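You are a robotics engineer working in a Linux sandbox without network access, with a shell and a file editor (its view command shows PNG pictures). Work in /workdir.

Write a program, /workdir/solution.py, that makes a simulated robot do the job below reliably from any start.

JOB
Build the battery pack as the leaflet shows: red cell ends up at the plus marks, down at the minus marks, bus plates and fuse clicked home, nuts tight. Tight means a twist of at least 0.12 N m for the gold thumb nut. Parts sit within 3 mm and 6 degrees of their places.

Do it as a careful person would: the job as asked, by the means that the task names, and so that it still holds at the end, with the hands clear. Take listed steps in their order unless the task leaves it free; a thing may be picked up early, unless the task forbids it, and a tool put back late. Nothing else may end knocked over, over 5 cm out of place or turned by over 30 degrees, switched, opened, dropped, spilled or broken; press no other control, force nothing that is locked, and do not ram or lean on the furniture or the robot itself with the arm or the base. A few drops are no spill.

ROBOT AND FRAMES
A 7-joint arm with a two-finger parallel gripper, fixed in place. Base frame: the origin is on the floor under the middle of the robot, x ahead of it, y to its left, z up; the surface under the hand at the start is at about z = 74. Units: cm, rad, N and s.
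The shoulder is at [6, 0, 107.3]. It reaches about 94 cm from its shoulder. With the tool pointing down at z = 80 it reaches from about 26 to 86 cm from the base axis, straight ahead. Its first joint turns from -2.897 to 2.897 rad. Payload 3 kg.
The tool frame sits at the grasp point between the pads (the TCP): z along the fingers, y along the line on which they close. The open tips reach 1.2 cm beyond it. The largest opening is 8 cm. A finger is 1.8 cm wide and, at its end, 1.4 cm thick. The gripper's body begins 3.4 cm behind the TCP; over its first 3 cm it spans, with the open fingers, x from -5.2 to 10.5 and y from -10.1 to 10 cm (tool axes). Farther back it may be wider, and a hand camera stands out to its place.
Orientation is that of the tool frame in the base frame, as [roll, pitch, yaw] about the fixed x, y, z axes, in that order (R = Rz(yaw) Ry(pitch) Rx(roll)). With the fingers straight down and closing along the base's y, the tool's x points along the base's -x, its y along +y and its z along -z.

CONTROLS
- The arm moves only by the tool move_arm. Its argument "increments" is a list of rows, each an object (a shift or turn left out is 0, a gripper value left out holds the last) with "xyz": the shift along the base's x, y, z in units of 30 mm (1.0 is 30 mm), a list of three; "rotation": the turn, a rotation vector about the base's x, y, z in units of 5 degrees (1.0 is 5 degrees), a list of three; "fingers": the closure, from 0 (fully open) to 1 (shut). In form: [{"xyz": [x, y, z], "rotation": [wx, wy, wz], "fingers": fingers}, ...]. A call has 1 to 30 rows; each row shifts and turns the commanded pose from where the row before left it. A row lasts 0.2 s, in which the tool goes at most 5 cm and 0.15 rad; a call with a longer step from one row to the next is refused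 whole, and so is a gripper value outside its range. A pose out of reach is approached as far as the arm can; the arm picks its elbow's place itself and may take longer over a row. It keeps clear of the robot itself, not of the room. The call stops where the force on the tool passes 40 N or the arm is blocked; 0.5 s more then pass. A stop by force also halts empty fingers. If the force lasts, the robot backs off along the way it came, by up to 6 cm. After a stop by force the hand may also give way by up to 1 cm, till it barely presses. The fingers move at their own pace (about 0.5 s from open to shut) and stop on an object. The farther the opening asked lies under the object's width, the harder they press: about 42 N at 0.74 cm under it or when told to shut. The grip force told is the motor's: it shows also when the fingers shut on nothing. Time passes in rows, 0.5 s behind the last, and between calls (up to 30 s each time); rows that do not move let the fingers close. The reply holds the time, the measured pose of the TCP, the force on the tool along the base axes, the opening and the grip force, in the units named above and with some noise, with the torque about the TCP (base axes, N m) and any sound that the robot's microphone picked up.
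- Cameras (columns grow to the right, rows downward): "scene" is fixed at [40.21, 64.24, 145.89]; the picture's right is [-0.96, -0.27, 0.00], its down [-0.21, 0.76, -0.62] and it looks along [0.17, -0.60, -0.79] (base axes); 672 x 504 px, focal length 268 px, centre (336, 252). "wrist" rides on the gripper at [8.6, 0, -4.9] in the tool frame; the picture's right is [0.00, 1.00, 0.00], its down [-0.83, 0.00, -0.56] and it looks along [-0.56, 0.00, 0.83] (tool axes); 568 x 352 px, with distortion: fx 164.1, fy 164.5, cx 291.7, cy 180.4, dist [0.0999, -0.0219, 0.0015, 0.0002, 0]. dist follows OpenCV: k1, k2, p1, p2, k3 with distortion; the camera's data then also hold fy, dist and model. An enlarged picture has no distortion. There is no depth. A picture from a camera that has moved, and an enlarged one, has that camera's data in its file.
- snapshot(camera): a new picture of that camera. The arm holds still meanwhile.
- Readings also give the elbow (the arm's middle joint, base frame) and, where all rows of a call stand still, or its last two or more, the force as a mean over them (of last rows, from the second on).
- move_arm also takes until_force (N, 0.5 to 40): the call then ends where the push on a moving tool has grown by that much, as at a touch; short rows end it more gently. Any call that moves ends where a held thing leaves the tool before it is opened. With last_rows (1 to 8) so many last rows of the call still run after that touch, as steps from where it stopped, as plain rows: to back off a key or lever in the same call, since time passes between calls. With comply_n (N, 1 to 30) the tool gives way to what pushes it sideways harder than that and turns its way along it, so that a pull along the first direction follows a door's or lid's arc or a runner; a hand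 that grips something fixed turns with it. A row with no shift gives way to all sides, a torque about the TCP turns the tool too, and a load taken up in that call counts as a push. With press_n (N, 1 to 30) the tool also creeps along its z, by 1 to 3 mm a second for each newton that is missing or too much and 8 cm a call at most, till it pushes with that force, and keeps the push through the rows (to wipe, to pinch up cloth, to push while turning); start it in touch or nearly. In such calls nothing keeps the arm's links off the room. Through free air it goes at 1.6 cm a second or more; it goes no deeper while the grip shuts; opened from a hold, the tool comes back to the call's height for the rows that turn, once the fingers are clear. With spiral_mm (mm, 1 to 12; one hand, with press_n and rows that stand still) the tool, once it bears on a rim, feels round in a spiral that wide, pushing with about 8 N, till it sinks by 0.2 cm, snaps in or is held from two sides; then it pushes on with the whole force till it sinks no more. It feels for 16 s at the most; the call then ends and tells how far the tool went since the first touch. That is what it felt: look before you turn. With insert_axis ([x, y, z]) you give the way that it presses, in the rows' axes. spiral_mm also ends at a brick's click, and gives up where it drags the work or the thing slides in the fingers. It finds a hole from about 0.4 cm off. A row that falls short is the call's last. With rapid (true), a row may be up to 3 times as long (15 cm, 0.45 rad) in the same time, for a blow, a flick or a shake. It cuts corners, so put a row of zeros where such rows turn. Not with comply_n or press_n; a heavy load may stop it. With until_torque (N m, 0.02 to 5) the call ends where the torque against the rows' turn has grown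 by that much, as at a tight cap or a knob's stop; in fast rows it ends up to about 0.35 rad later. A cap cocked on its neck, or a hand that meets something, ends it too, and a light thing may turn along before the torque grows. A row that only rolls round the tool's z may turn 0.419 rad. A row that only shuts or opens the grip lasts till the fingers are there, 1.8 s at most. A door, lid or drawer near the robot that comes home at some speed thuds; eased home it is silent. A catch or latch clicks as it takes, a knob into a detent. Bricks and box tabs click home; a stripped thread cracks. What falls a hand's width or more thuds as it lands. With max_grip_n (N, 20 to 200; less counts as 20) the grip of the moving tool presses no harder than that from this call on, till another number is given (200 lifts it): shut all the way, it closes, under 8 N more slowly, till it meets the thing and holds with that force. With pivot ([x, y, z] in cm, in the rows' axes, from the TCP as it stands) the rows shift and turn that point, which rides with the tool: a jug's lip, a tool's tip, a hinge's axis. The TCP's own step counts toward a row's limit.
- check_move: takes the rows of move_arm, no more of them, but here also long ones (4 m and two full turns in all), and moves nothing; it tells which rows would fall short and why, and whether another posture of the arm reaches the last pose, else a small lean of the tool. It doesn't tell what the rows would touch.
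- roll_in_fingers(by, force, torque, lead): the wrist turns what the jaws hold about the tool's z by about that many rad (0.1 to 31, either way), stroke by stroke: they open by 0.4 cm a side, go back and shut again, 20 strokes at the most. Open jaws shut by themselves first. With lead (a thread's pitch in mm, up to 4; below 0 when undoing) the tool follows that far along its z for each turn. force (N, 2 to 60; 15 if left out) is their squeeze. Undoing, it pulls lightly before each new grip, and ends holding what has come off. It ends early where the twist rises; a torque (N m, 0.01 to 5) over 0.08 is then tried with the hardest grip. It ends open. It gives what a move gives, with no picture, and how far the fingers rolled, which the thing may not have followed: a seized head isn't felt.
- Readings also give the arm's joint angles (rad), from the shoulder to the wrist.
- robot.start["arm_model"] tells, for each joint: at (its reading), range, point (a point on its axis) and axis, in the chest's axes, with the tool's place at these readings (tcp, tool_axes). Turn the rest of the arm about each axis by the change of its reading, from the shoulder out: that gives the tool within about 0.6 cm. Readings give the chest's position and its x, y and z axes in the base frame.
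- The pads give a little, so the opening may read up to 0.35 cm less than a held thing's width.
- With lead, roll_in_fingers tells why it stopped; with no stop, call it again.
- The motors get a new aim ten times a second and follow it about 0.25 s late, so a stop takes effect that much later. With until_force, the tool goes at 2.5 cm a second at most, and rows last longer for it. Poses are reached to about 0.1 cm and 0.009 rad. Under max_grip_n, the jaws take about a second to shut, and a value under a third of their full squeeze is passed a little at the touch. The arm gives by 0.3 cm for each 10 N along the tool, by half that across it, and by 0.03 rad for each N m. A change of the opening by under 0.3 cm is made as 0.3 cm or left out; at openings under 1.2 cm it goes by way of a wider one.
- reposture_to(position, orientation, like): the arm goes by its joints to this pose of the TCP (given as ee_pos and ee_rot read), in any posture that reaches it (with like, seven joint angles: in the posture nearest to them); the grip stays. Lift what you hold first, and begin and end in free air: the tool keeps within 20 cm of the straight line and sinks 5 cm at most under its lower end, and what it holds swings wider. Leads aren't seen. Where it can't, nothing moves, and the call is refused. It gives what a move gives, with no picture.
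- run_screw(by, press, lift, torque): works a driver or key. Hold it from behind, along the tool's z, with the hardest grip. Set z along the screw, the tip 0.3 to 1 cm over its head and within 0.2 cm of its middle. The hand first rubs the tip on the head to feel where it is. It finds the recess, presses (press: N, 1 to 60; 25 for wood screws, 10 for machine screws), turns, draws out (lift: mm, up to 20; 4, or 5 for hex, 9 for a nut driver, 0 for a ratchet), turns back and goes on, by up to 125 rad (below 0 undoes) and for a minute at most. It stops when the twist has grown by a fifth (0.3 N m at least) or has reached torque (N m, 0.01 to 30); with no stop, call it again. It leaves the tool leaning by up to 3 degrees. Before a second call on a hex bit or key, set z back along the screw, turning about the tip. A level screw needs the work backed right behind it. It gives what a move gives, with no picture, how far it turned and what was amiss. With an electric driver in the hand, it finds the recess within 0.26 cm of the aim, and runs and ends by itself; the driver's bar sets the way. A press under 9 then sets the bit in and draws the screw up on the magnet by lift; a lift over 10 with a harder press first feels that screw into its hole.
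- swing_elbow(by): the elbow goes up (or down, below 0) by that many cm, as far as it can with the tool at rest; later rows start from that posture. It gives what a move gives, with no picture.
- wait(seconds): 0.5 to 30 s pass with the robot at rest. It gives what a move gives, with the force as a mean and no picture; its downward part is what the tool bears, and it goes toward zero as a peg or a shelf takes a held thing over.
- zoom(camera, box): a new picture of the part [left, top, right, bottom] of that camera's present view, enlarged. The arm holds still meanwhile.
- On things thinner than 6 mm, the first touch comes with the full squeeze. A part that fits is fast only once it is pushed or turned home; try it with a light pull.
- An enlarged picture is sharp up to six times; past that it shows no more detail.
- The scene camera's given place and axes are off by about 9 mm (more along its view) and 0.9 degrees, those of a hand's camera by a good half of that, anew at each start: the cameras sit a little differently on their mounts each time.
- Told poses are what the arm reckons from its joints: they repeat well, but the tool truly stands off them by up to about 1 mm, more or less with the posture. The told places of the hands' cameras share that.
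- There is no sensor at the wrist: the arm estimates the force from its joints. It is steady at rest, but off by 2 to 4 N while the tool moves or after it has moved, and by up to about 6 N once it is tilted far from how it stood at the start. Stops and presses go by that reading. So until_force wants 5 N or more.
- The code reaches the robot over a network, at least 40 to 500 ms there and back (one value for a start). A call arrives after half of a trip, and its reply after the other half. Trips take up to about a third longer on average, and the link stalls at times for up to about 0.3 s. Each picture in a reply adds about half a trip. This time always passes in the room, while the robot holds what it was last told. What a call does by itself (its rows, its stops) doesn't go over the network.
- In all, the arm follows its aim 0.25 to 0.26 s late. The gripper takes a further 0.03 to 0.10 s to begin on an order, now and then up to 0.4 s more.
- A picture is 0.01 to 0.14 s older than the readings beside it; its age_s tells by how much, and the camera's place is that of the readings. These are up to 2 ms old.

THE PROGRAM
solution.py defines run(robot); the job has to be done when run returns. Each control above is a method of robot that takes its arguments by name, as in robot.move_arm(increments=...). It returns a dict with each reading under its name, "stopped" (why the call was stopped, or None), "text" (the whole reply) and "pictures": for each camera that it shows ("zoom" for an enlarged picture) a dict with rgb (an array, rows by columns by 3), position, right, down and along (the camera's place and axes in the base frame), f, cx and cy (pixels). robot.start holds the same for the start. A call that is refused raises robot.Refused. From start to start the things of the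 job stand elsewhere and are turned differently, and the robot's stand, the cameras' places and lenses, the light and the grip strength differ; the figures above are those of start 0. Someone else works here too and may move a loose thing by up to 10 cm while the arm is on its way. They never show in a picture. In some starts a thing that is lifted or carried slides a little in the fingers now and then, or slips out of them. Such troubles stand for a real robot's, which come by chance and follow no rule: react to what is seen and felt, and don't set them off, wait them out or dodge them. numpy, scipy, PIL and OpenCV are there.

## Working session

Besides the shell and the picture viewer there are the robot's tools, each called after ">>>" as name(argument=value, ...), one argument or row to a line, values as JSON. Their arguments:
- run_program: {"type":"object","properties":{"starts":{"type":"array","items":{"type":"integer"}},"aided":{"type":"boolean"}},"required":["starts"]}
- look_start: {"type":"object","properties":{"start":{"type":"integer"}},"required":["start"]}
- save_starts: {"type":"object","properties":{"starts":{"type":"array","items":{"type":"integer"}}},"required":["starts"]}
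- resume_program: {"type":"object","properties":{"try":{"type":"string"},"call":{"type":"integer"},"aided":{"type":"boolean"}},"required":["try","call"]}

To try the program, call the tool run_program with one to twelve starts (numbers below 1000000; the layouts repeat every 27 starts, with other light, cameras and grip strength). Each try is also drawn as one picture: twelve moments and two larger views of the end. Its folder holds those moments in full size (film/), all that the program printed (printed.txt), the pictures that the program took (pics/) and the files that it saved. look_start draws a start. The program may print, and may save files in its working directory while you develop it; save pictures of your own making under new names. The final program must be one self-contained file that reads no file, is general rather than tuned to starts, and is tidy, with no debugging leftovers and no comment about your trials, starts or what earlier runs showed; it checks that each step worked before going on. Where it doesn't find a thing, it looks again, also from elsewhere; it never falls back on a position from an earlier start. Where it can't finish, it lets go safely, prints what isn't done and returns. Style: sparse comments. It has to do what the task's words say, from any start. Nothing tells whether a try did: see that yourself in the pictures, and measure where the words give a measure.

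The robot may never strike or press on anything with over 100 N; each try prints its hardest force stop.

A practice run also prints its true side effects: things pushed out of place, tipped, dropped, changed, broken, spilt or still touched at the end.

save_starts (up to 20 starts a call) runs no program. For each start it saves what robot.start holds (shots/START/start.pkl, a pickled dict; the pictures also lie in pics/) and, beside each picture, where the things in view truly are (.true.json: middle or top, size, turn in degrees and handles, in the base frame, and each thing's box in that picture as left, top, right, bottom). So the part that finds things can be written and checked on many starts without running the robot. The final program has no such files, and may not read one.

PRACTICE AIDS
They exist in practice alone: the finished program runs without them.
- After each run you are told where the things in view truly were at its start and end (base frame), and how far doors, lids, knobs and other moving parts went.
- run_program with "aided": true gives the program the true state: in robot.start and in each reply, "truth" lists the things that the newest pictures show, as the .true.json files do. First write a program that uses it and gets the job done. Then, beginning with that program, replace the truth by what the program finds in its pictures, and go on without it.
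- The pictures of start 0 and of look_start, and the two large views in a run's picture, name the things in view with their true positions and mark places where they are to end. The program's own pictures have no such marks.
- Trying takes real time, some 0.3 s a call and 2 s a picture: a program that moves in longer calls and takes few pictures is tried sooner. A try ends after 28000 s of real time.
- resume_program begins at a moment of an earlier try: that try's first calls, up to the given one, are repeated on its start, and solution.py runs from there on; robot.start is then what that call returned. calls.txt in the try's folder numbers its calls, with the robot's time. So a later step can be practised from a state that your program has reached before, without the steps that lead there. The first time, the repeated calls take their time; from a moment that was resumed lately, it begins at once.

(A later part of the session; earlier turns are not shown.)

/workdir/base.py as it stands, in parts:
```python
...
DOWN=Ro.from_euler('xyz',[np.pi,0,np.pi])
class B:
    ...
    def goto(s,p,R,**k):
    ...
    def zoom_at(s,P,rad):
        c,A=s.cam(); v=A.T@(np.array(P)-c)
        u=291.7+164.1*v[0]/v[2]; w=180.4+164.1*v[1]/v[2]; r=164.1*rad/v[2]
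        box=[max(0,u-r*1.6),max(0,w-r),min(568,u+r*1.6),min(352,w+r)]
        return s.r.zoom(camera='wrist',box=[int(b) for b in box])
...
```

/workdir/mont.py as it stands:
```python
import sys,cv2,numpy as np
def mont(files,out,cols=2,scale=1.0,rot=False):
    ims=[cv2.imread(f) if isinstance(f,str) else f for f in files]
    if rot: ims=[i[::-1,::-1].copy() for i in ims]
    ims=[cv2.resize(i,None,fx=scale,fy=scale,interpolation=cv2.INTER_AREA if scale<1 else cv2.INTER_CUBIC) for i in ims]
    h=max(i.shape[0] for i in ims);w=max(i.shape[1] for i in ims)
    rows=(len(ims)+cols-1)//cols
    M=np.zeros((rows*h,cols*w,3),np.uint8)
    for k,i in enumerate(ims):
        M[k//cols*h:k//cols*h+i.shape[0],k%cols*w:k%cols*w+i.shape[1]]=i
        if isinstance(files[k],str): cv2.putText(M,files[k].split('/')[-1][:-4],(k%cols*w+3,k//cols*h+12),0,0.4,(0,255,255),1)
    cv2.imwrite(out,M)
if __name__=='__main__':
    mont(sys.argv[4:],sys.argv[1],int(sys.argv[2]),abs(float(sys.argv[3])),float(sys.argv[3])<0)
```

View /workdir/pics/m.png

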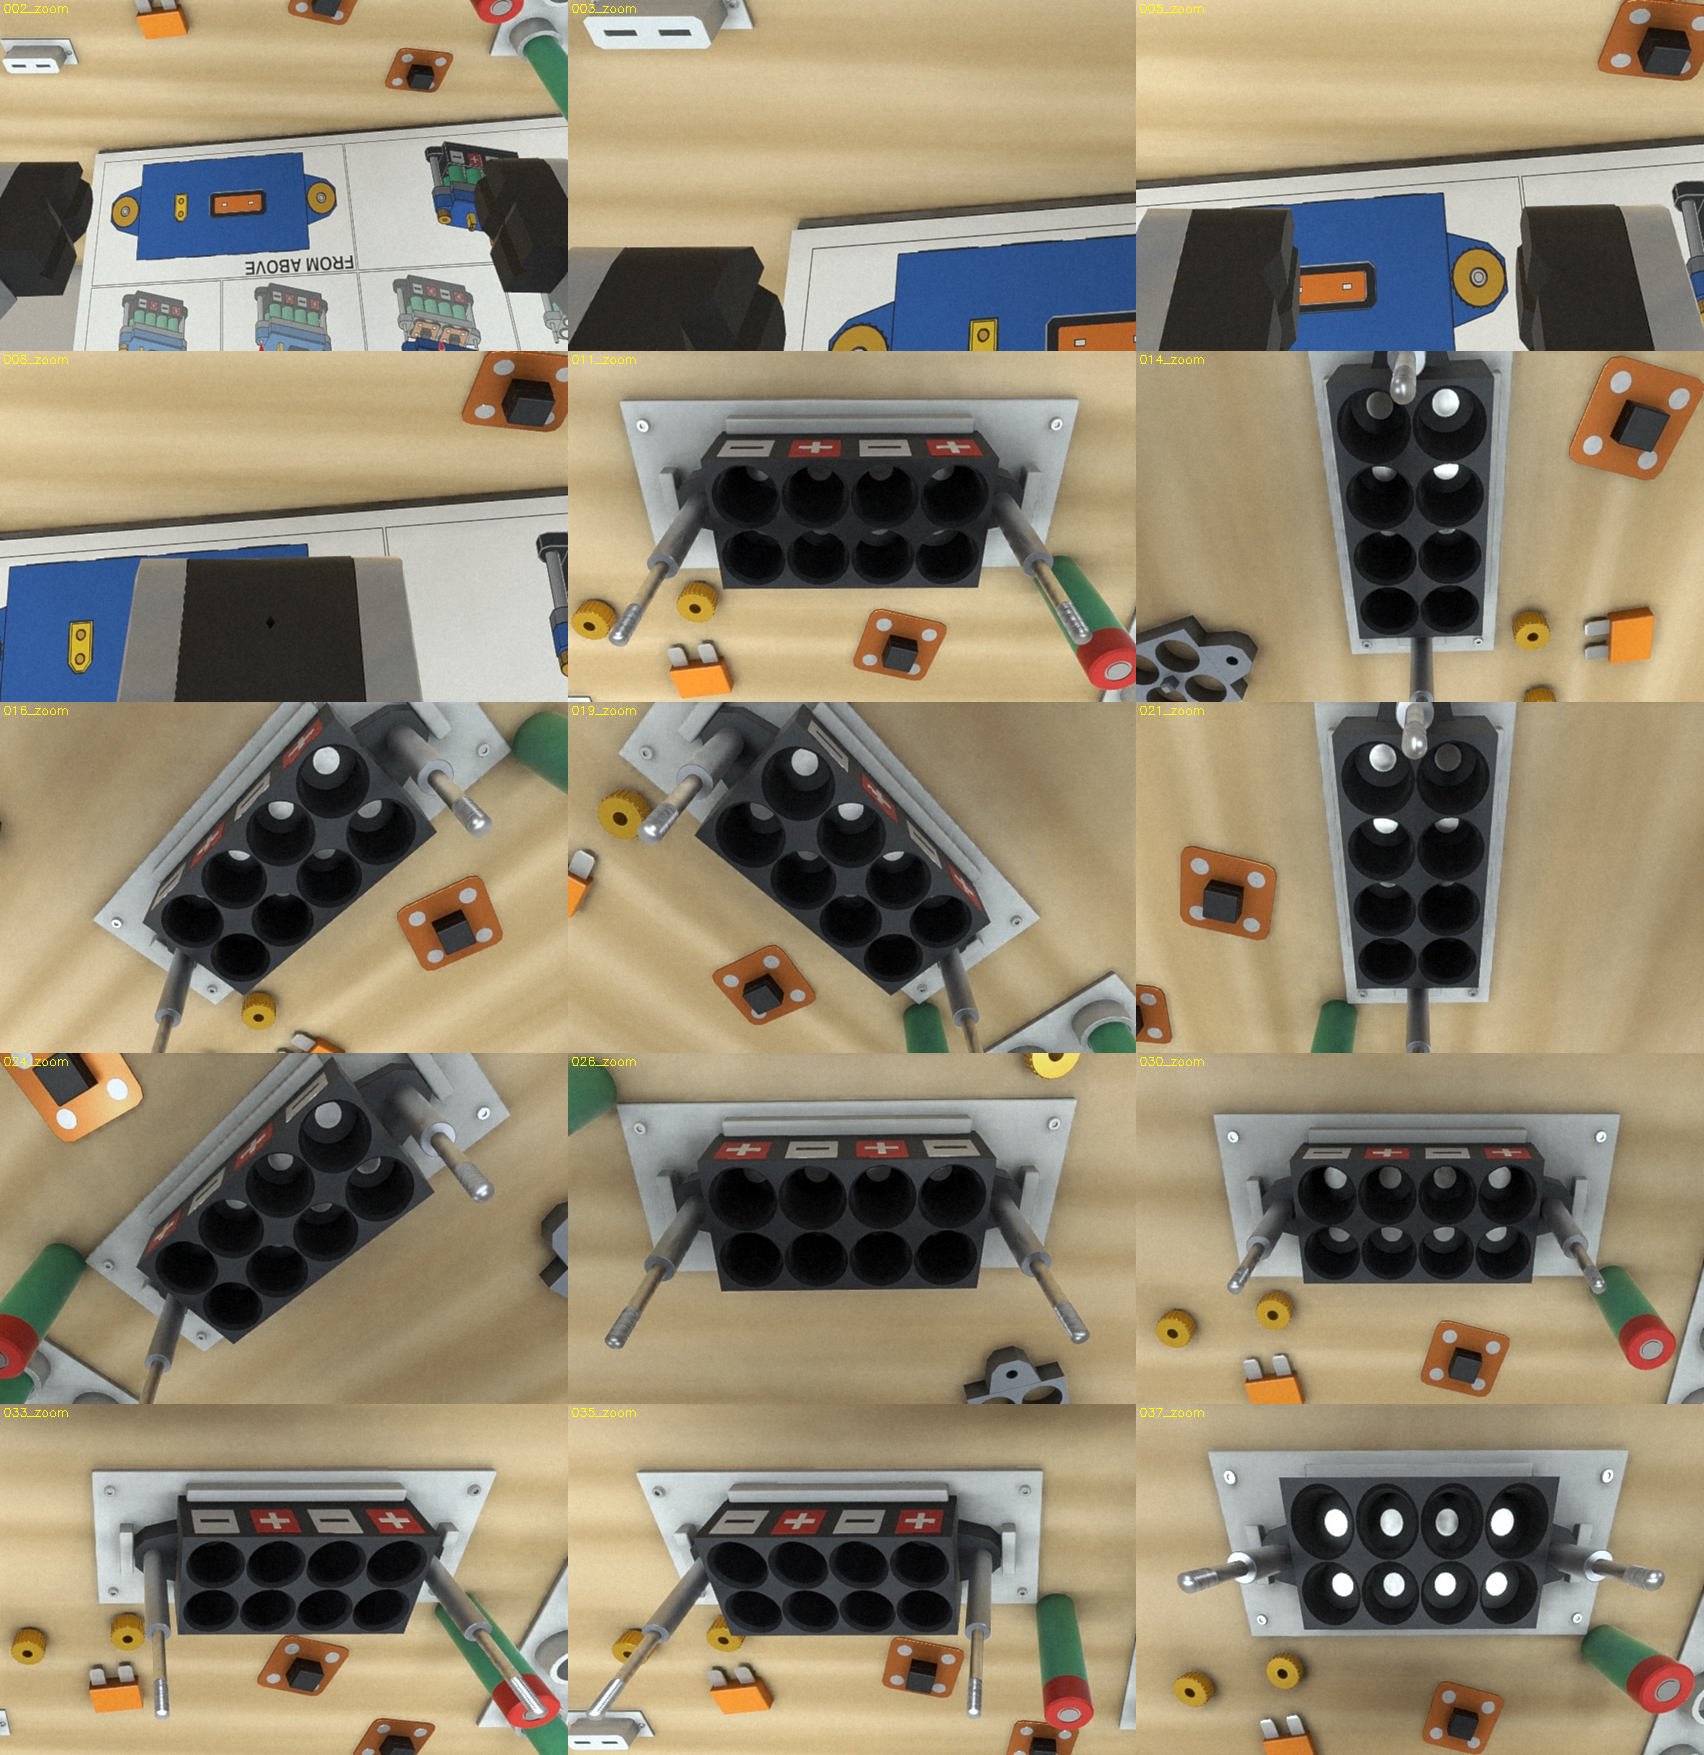

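View /workdir/pics/m2.png

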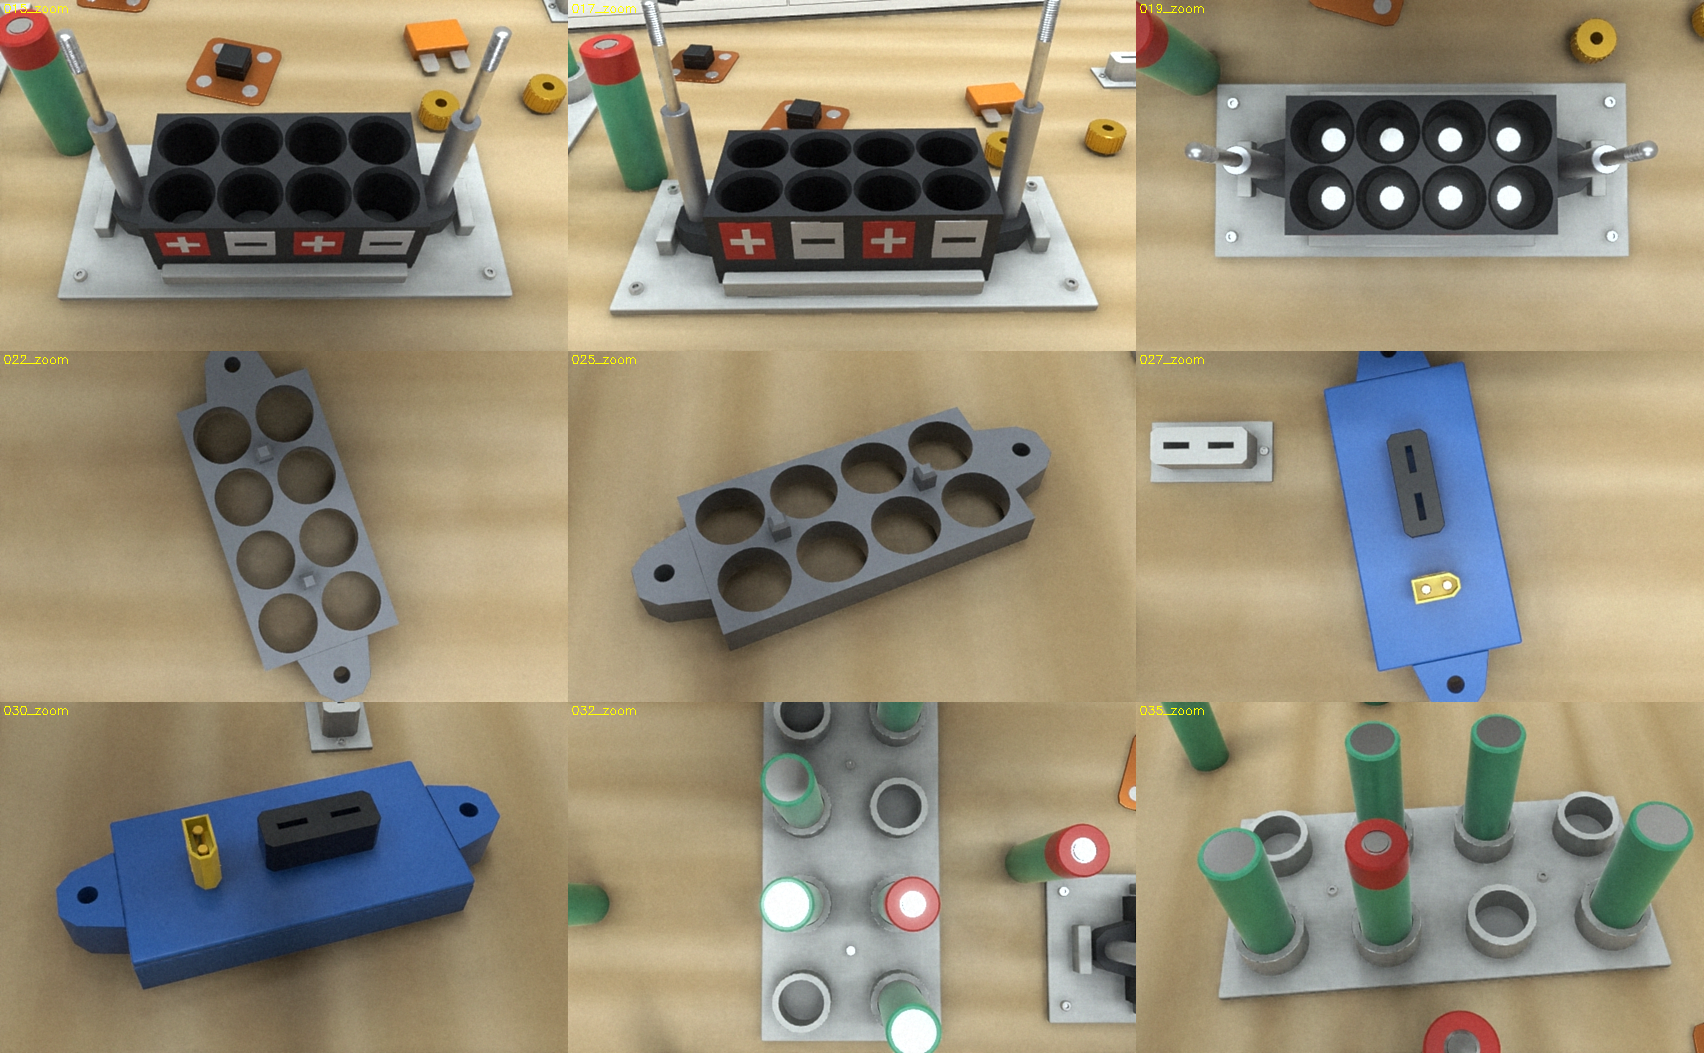

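```bash
mkdir -p /workdir/dev; cd /workdir/dev; cat > vis0.py <<'E'
import numpy as np, cv2, json, glob
from scipy.spatial.transform import Rotation as Ro
from scipy.optimize import least_squares
def load(f):
    p=json.load(open(f[:-4]+'.json')); p['rgb']=cv2.imread(f)[:,:,::-1].copy(); return p
class View:
    def __init__(s,pic,mount=np.zeros(6)):
        s.rgb=pic['rgb']; A=np.array([pic['right'],pic['down'],pic['along']],float).T
        u,_,vt=np.linalg.svd(A); s.A0=u@vt; s.c0=np.array(pic['position'],float)
        s.f=pic['f']; s.pp=np.array([pic['cx'],pic['cy']]); s.set(mount)
        s.img=cv2.GaussianBlur(np.sqrt(s.rgb.astype(np.float32)+4)*16,(0,0),0.8)
        s.k=1;s.o=np.zeros(2)
    def set(s,m):
        s.A=s.A0@Ro.from_rotvec(m[3:6]).as_matrix(); s.c=s.c0+s.A0@m[:3]
    def proj(s,P):
        q=(P-s.c)@s.A
        return q[...,:2]/q[...,2:]*s.f*s.k+s.pp+s.o
    def ray(s,uv):
        d=np.append((np.array(uv)-s.pp-s.o)/s.f/s.k,1); return s.A@d
    def at(s,uv,z):
        d=s.ray(uv); return s.c+d*(z-s.c[2])/d[2]
def search(v,P,T,rad):
    uv=v.proj(P); t=v.proj(P+0.01*T)-uv; t/=np.linalg.norm(t,axis=1,keepdims=True)+1e-12
    n=np.c_[t[:,1],-t[:,0]]
    k=np.arange(-rad-1,rad+1.01,0.5)
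    prof=0
    for a in (-1.5,0,1.5):
        g=(uv[:,None]+k[None,:,None]*n[:,None]+a*t[:,None]).astype(np.float32)
        prof=prof+cv2.remap(v.img,g[...,0],g[...,1],cv2.INTER_LINEAR,borderMode=cv2.BORDER_REPLICATE)/3
    d=np.linalg.norm(prof[:,2:]-prof[:,:-2],axis=2); k=k[1:-1]
    peak=(d[:,1:-1]>=d[:,2:])&(d[:,1:-1]>d[:,:-2])
    sc=np.minimum(d[:,1:-1],25)*peak*np.exp(-0.5*(k[1:-1]/(0.7*rad))**2)
    j=sc.argmax(1)+1; i=np.arange(len(P))
    a,b,c=d[i,j-1],d[i,j],d[i,j+1]
    off=k[j]+0.5*0.5*(a-c)/np.minimum(a-2*b+c,-1e-6)
    h,w=v.img.shape[:2]
    ok=(sc.max(1)>0)&(b>4)&(uv[:,0]>3)&(uv[:,0]<w-4)&(uv[:,1]>3)&(uv[:,1]<h-4)
    return uv+off[:,None]*n,n,ok,b
def seg(a,b,n):
    a=np.array(a,float);b=np.array(b,float);t=(np.arange(n)+0.5)/n
    return np.c_[a+t[:,None]*(b-a),np.tile((b-a)/np.linalg.norm(b-a),(n,1))]
def poly(pts,n):
    return np.vstack([seg(pts[i],pts[(i+1)%len(pts)],n if np.isscalar(n) else n[i]) for i in range(len(pts))])
def rect(x,y,z,hx,hy,n):
    return poly([(x-hx,y-hy,z),(x+hx,y-hy,z),(x+hx,y+hy,z),(x-hx,y+hy,z)],n)
def circ(x,y,z,r,n):
    a=(np.arange(n)+.5)*2*np.pi/n
    return np.c_[x+r*np.cos(a),y+r*np.sin(a),np.full(n,z),-np.sin(a),np.cos(a),np.zeros(n)]
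def sil(x,y,z0,z1,r,eye,n):
    d=eye[:2]-[x,y];L=np.linalg.norm(d);a=np.arctan2(d[1],d[0]);b=np.arccos(min(r/L,1))
    return np.vstack([seg((x+r*np.cos(a+s*b),y+r*np.sin(a+s*b),z0),(x+r*np.cos(a+s*b),y+r*np.sin(a+s*b),z1),n) for s in(-1,1)])
def hidden(P,eye,lo,hi):
    d=eye-P; d=np.where(abs(d)<1e-9,1e-9,d)
    a=(np.array(lo)-P)/d;b=(np.array(hi)-P)/d
    t0=np.minimum(a,b).max(1);t1=np.maximum(a,b).min(1)
    return (t1>np.maximum(t0,0))&(t0<1)
def draw(v,P,pts=None,ok=None,s=2):
    im=cv2.resize(v.rgb[:,:,::-1],None,fx=s,fy=s,interpolation=cv2.INTER_CUBIC)
    for p in v.proj(P): cv2.circle(im,tuple(np.int32(((p+.5)*s-.5)*16)),16,(0,255,0),-1,cv2.LINE_AA,4)
    return im
E
cat > tri.py <<'E'
from vis0 import *
D='../runs/005_start1/pics/'
V={n:View(load(D+f'{n:03d}_zoom.png')) for n in (11,14,16,19,21,24,26,30,33,35,37)}
off={11:(568,351),14:(1136,351),16:(0,702),19:(568,702),21:(1136,702),24:(0,1053),26:(568,1053),30:(1136,1053),33:(0,1404),35:(568,1404),37:(1136,1404)}
# montage pixel picks
obs={'pl--':{11:(621,400),30:(1215,1115),33:(93,1470),35:(637,1471),37:(1209,1450),16:(94,918),21:(1489,1001)},
'pl-+':{11:(1078,401),30:(1619,1115),33:(496,1471),35:(1042,1471),37:(1628,1451),19:(1040,917),14:(1352,653)},
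'pl++':{26:(618,1099),24:(86,1262),14:(1494,650),37:(1601,1635)},
'pl+-':{26:(1076,1098),24:(510,1114),21:(1347,1002),37:(1252,1635)},
'top+-':{11:(722,588),30:(1303,1283),33:(179,1633),35:(732,1634),37:(1304,1628),16:(243,996),19:(696,832)},
'top++':{11:(978,587),30:(1532,1282),33:(404,1633),35:(958,1634),37:(1536,1627),16:(436,831),19:(891,994)},
'top--':{26:(976,1287),24:(434,1191),37:(1281,1477)},
'top-+':{26:(720,1290),24:(234,1342),37:(1560,1477)},
'tipA':{11:(619,636),30:(1235,1285),33:(162,1711),35:(595,1711),37:(1187,1582),26:(1079,1335),24:(484,1192),19:(652,832)},
'tipB':{11:(1083,635),30:(1598,1285),35:(975,1711),37:(1654,1579),26:(615,1339),16:(480,824)},
'shA':{11:(663,563),30:(1255,1246),33:(159,1630),35:(658,1632),37:(1242,1566),26:(1036,1262),24:(438,1137),19:(694,776)},
'shB':{11:(1038,563),30:(1578,1246),35:(978,1631),37:(1600,1564),26:(659,1266),16:(436,775)},
}
names=list(obs)
def res(x):
    for v in V.values(): v.set(x[:6])
    r=[]
    for i,k in enumerate(names):
        for n,uv in obs[k].items(): r+=list(V[n].proj(x[6+3*i:9+3*i])-(np.array(uv)-off[n]))
    r.append((np.mean([x[8+3*i] for i in range(4)])-74.4)*100)
    return r
x=least_squares(res,np.r_[np.zeros(6),np.tile([56,7,76],len(names))],loss='soft_l1')
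print(x.x[:6].round(4),np.std(x.fun))
for i,k in enumerate(names): print(k,x.x[6+3*i:9+3*i].round(2))
E
python3 tri.py
```

```text
[ 0.0758 -1.5462  2.6136 -0.004   0.0035  0.0045] 64.96677612974092
pl-- [52.12 -1.81 72.3 ]
pl-+ [52.17 16.   72.36]
pl++ [59.65 15.81 72.76]
pl+- [57.77  1.3  80.18]
top+- [58.53  1.94 75.85]
top++ [58.52 12.24 75.89]
top-- [53.27  1.98 75.78]
top-+ [53.29 12.29 75.79]
tipA [55.89  0.9  82.32]
tipB [55.92 13.32 82.3 ]
shA [55.92  0.86 78.41]
shB [55.91 13.34 78.49]
```

```bash
cd /workdir/dev; python3 - <<'E'
s=open('tri.py').read()
s=s.replace("16:(94,918),21:(1489,1001)}","16:(94,918),14:(1352,653)}").replace("19:(1040,917),14:(1352,653)}","19:(1040,917),21:(1489,1001)}").replace("14:(1494,650),37:(1601","21:(1347,1002),37:(1601").replace("21:(1347,1002),37:(1252","14:(1494,650),37:(1252")
open('tri.py','w').write(s)
E
python3 tri.py
```

```text
[ 1.275e-01 -3.773e-01  9.038e-01 -4.000e-03  6.000e-04  4.100e-03] 16.801749407595427
pl-- [52.12 -1.86 74.36]
pl-+ [52.18 16.   74.41]
pl++ [59.76 16.13 74.27]
pl+- [59.59 -1.78 74.56]
top+- [58.53  1.92 77.93]
top++ [58.54 12.22 77.94]
top-- [53.27  1.99 77.85]
top-+ [53.31 12.28 77.9 ]
tipA [55.89  0.9  84.4 ]
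tipB [55.93 13.32 84.38]
shA [55.92  0.86 80.49]
shB [55.92 13.34 80.56]
```

```bash
cd /workdir/dev; cat > fit_holder.py <<'E'
from vis0 import *
import sys; sys.path.insert(0,'..')
from mont import mont
D='../runs/005_start1/pics/'
V=[View(load(D+f'{n:03d}_zoom.png')) for n in (11,14,16,19,21,24,26,30,33,35,37)]
par=dict(X=55.92,Y=7.1,Z=74.0,yaw=-np.pi/2,px=8.9,py=3.77,hx=5.15,hy=2.63,hz=3.9,pitch=2.42,r=1.15,post=6.21,sh=6.5,rs=0.45,rp=0.2,mw=0.95,mz0=1.7,mz1=3.6,my=2.64,m0=.1275,m1=-.377,m2=.904,m3=-.004,m4=.0006,m5=.004,k=1,ox=0,oy=0,pox=0,poy=0)
free=[k for k in par if k not in ('Z',)+tuple(sys.argv[1:])]
def model(p,v):
    v.set(np.array([p[f'm{i}'] for i in range(6)])); v.k=p['k']; v.o=np.array([p['ox'],p['oy']])
    R=Ro.from_rotvec([0,0,p['yaw']]).as_matrix(); t=np.array([p['X'],p['Y'],p['Z']]); eye=(v.c-t)@R
    L=[rect(p['pox'],p['poy'],.4,p['px'],p['py'],[20,10,20,10]),rect(0,0,p['hz'],p['hx'],p['hy'],[16,8,16,8])]
    for i in range(4):
        for j in (-.5,.5): L.append(circ((i-1.5)*p['pitch'],j*p['pitch'],p['hz'],p['r'],16))
    for s in(-1,1):
        L+=[sil(s*p['post'],0,3,p['sh']-.2,p['rs'],eye,8),sil(s*p['post'],0,p['sh']+.6,9,p['rp'],eye,6)]
        for i in range(4):
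            x=(i-1.5)*p['pitch'];w=p['mw'];y=s*p['my']
            L.append(poly([(x-w,y,p['mz0']),(x+w,y,p['mz0']),(x+w,y,p['mz1']),(x-w,y,p['mz1'])],3))
    E=np.vstack(L)
    vis=~hidden(E[:,:3],eye,[-p['hx']+.02,-p['hy']+.05,0],[p['hx']-.02,p['hy']-.05,p['hz']-.02])
    return E[:,:3]@R.T+t,E[:,3:]@R.T,vis
for rad in (5,4,3,2,2,2):
    M=[]
    for v in V:
        P,T,vis=model(par,v); q,n,ok,b=search(v,P,T,rad); M.append((q,n,ok&vis))
    def res(x):
        p=dict(par,**dict(zip(free,x)))
        return np.concatenate([(((v.proj(model(p,v)[0])-q)*n).sum(1))[ok] for v,(q,n,ok) in zip(V,M)])
    r=least_squares(res,[par[k] for k in free],loss='cauchy',f_scale=0.4,x_scale='jac',max_nfev=15)
    par.update(zip(free,r.x)); print(rad,len(r.fun),np.median(abs(r.fun)))
print({k:round(float(v),4) for k,v in par.items()})
ims=[]
for v in V[:6]:
    P,T,vis=model(par,v); ims.append(draw(v,P[vis],s=1.5))
mont(ims,'../pics/m.png',2)
E
time python3 fit_holder.py; python3 fit_holder.py k ox oy
```

```text
5 3356 0.3729261917616134
4 2899 0.24395853034153503
3 2874 0.24750911580391344
2 2835 0.23597268533829344
2 2830 0.23827409013878187
2 2831 0.23884903298108415
{'X': 55.9291, 'Y': 7.1029, 'Z': 74.0, 'yaw': -1.5704, 'px': 8.9856, 'py': 3.7874, 'hx': 5.1539, 'hy': 2.6522, 'hz': 3.9558, 'pitch': 2.5023, 'r': 1.2159, 'post': -187982051586476.3, 'sh': -67036653593511.68, 'rs': -128649713216259.92, 'rp': -9061386511026.018, 'mw': 0.913, 'mz0': 1.8253, 'mz1': 3.7504, 'my': 2.6893, 'm0': 0.0926, 'm1': -0.4176, 'm2': 0.9105, 'm3': -0.0035, 'm4': 0.0039, 'm5': 0.0045, 'k': 0.9995, 'ox': -0.0338, 'oy': -1.2735, 'pox': -0.0022, 'poy': -0.009}
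5 3356 0.37420530112821737
4 2903 0.25806082934530017
3 2873 0.24944114397723452
2 2831 0.24413923919003816
2 2831 0.24413923919003816
2 2831 0.24413923919003816
{'X': 55.9285, 'Y': 7.1026, 'Z': 74.0, 'yaw': -1.5703, 'px': 8.985, 'py': 3.7856, 'hx': 5.1522, 'hy': 2.6513, 'hz': 3.9653, 'pitch': 2.5007, 'r': 1.2152, 'post': 1006804698837440.1, 'sh': -1.918001879229414e+23, 'rs': -1440149394463152.8, 'rp': 1993426185278449.5, 'mw': 0.9124, 'mz0': 1.8314, 'mz1': 3.76, 'my': 2.6878, 'm0': 0.0942, 'm1': -0.3809, 'm2': 0.8925, 'm3': -0.0044, 'm4': 0.0039, 'm5': 0.0045, 'k': 1.0, 'ox': 0.0, 'oy': 0.0, 'pox': -0.0034, 'poy': -0.0087}/workdir/dev/vis0.py:50: RuntimeWarning: invalid value encountered in arccos
  d=eye[:2]-[x,y];L=np.linalg.norm(d);a=np.arctan2(d[1],d[0]);b=np.arccos(min(r/L,1))

real	0m15.949s
user	0m20.773s
sys	0m0.044s
/workdir/dev/vis0.py:50: RuntimeWarning: invalid value encountered in arccos
  d=eye[:2]-[x,y];L=np.linalg.norm(d);a=np.arctan2(d[1],d[0]);b=np.arccos(min(r/L,1))
/workdir/dev/vis0.py:59: RuntimeWarning: invalid value encountered in cast
  for p in v.proj(P): cv2.circle(im,tuple(np.int32(((p+.5)*s-.5)*16)),16,(0,255,0),-1,cv2.LINE_AA,4)
```

View /workdir/pics/m.png

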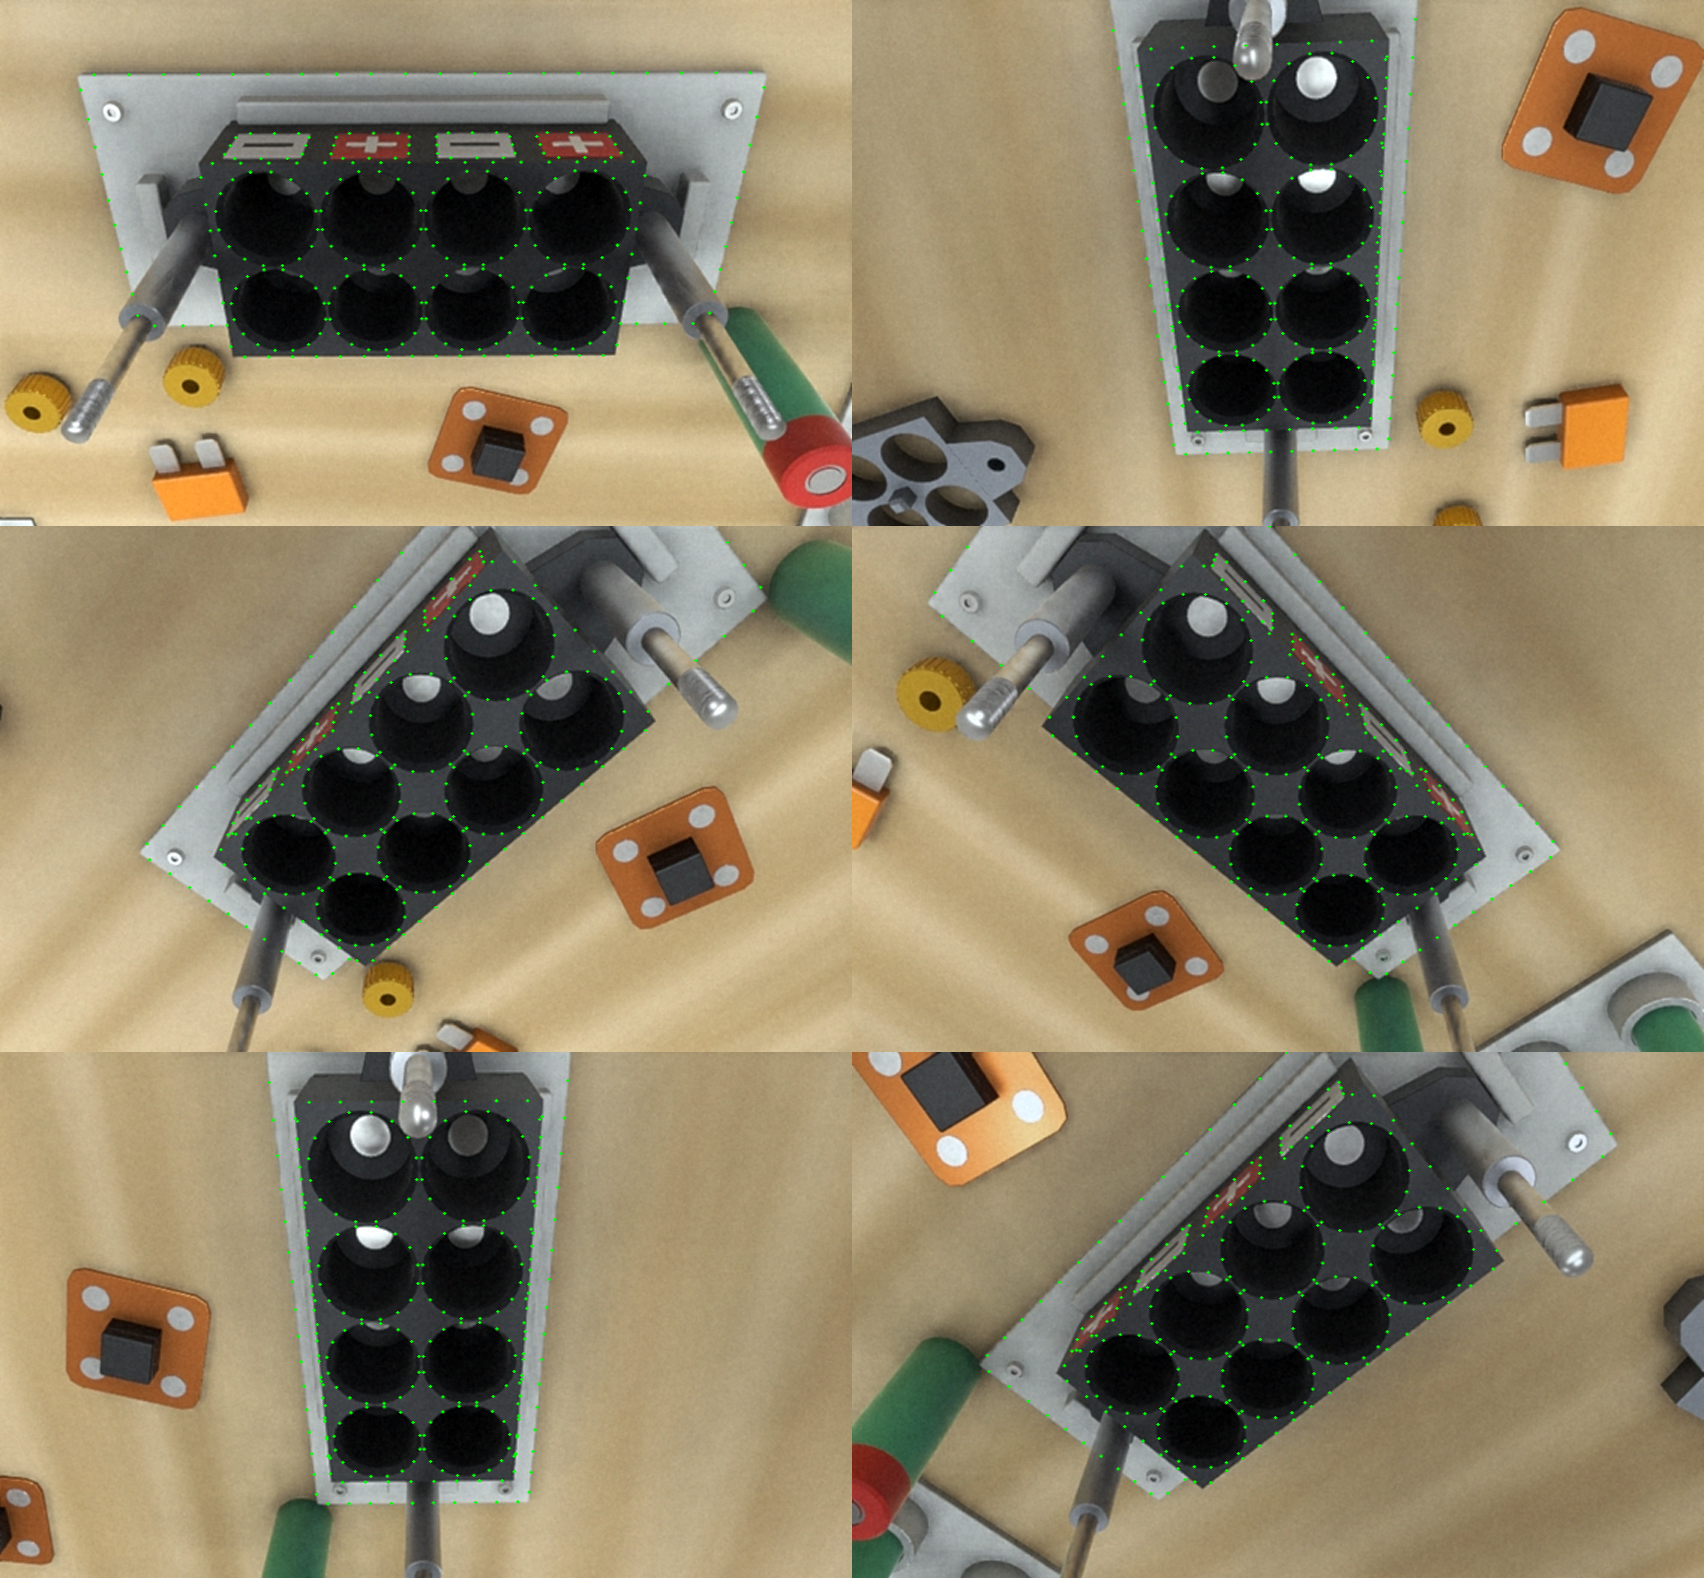

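```bash
cd /workdir; cat base.py > solution.py; cat >> solution.py <<'E'
def scene_zoom(robot,P,rad):
    c=robot.start['pictures']['scene']; d=np.array(P)-c['position']
    z=d@c['along'];u=c['cx']+c['f']*(d@c['right'])/z;v=c['cy']+c['f']*(d@c['down'])/z;r=c['f']*rad/z
    return robot.zoom(camera='scene',box=[int(u-r*4/3),max(0,int(v-r)),int(u+r*4/3),int(v+r)])
def run(robot):
    b=B(robot)
    for P,rad,h in (([40.3,-3.5,75],6,88),([67.1,-18.7,75.5],6,88),([64.9,9.6,74.5],2.6,87),([66.1,-1.3,74.5],2.6,86),([62.6,-5.9,74.6],2.2,85),([69.7,-9.2,74.6],3,85),([58.3,26,78],6,91)):
        b.goto(np.r_[b.st['ee_pos'][:2],92],DOWN)
        b.goto([P[0],P[1],92],DOWN)
        for yaw,back in ((0,0),(-1.6,3),(1.6,3)):
            R=Ro.from_rotvec([0,0,yaw])*DOWN
            if yaw>0: b.goto([P[0],P[1],h],DOWN)
            b.goto(np.array([P[0],P[1],h])+R.apply([back,0,0]),R)
            b.zoom_at(P,rad)
    b.goto([45,25,100.],DOWN)
    for yaw in (0.66,0.66+1.57,0.66-1.57+0.3):
        b.goto([42,25,105.],DOWN)
        b.goto([42,25,105.],Ro.from_rotvec([0,0,yaw])*DOWN)
        scene_zoom(robot,[42,25,112],14)
    robot.move_arm(increments=[{'fingers':0.7}])
    scene_zoom(robot,[42,25,108],6)
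E
```

```text
(no output)
```

>>> run_program(
  starts=[1],
)

```text
start 1: the program ran to its end; ended at 149 s after 75 calls; force stops 0; side effects: none; picture: runs/006_start1/film.png
truly, at the start (base frame, cm): lithium cell middle [49.0, 35.4, 77.5], turned -12.0 degrees; lithium cell middle [58.3, 23.7, 77.9], turned 90.0 degrees; lithium cell middle [58.3, 28.5, 77.9], turned 90.0 degrees; lithium cell middle [53.5, 23.7, 77.9], turned 90.0 degrees; lithium cell middle [58.3, 39.8, 77.5], turned 49.0 degrees; lithium cell middle [60.4, 17.0, 77.5], turned 157.0 degrees; lithium cell middle [63.1, 28.5, 77.9], turned 90.0 degrees; lithium cell middle [67.9, 23.7, 77.9], turned 90.0 degrees; grey cell spacer middle [40.3, -3.5, 75.0], turned 19.0 degrees; blue pack lid middle [67.1, -18.7, 75.7], turned -169.0 degrees; copper bus plate middle [71.9, 16.8, 74.6], turned -99.0 degrees; copper bus plate middle [64.9, 9.6, 74.6], turned -106.0 degrees; gold thumb nut middle [61.5, -0.5, 74.6], turned -31.0 degrees; gold thumb nut middle [62.6, -5.9, 74.6], turned -175.0 degrees; orange fuse middle [66.1, -1.3, 74.4], turned 99.0 degrees; cell holder middle [56.0, 7.0, 79.4], turned -90.0 degrees
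truly, at the end (base frame, cm): lithium cell middle [49.0, 35.4, 77.5], turned -12.0 degrees; lithium cell middle [58.3, 23.7, 77.9], turned 90.0 degrees; lithium cell middle [58.3, 28.5, 77.9], turned 90.0 degrees; lithium cell middle [53.5, 23.7, 77.9], turned 90.0 degrees; lithium cell middle [58.3, 39.8, 77.5], turned 49.0 degrees; lithium cell middle [60.4, 17.0, 77.5], turned 157.0 degrees; lithium cell middle [63.1, 28.5, 77.9], turned 90.0 degrees; lithium cell middle [67.9, 23.7, 77.9], turned 90.0 degrees; grey cell spacer middle [40.3, -3.5, 75.0], turned 19.0 degrees; blue pack lid middle [67.1, -18.7, 75.7], turned -169.0 degrees; copper bus plate middle [71.9, 16.8, 74.6], turned -99.0 degrees; copper bus plate middle [64.9, 9.6, 74.6], turned -106.0 degrees; gold thumb nut middle [61.5, -0.5, 74.6], turned -31.0 degrees; gold thumb nut middle [62.6, -5.9, 74.6], turned -175.0 degrees; orange fuse middle [66.1, -1.3, 74.4], turned 99.0 degrees; cell holder middle [56.0, 7.0, 79.4], turned -90.0 degrees
```

```bash
cd /workdir; d=$(ls -d runs/* | tail -1); cd $d/pics; F=($(ls *zoom.png)); echo ${F[@]}; python3 /workdir/mont.py /workdir/pics/m.png 3 1 ${F[@]:0:12};  python3 /workdir/mont.py /workdir/pics/m2.png 3 1 ${F[@]:12:9}; python3 /workdir/mont.py /workdir/pics/m3.png 2 1 ${F[@]:21:4}
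```

```text
004_zoom.png 007_zoom.png 011_zoom.png 016_zoom.png 019_zoom.png 023_zoom.png 028_zoom.png 031_zoom.png 035_zoom.png 040_zoom.png 042_zoom.png 047_zoom.png 052_zoom.png 055_zoom.png 059_zoom.png 064_zoom.png 067_zoom.png 071_zoom.png 076_zoom.png 078_zoom.png 082_zoom.png 087_zoom.png 091_zoom.png 094_zoom.png 097_zoom.png
```

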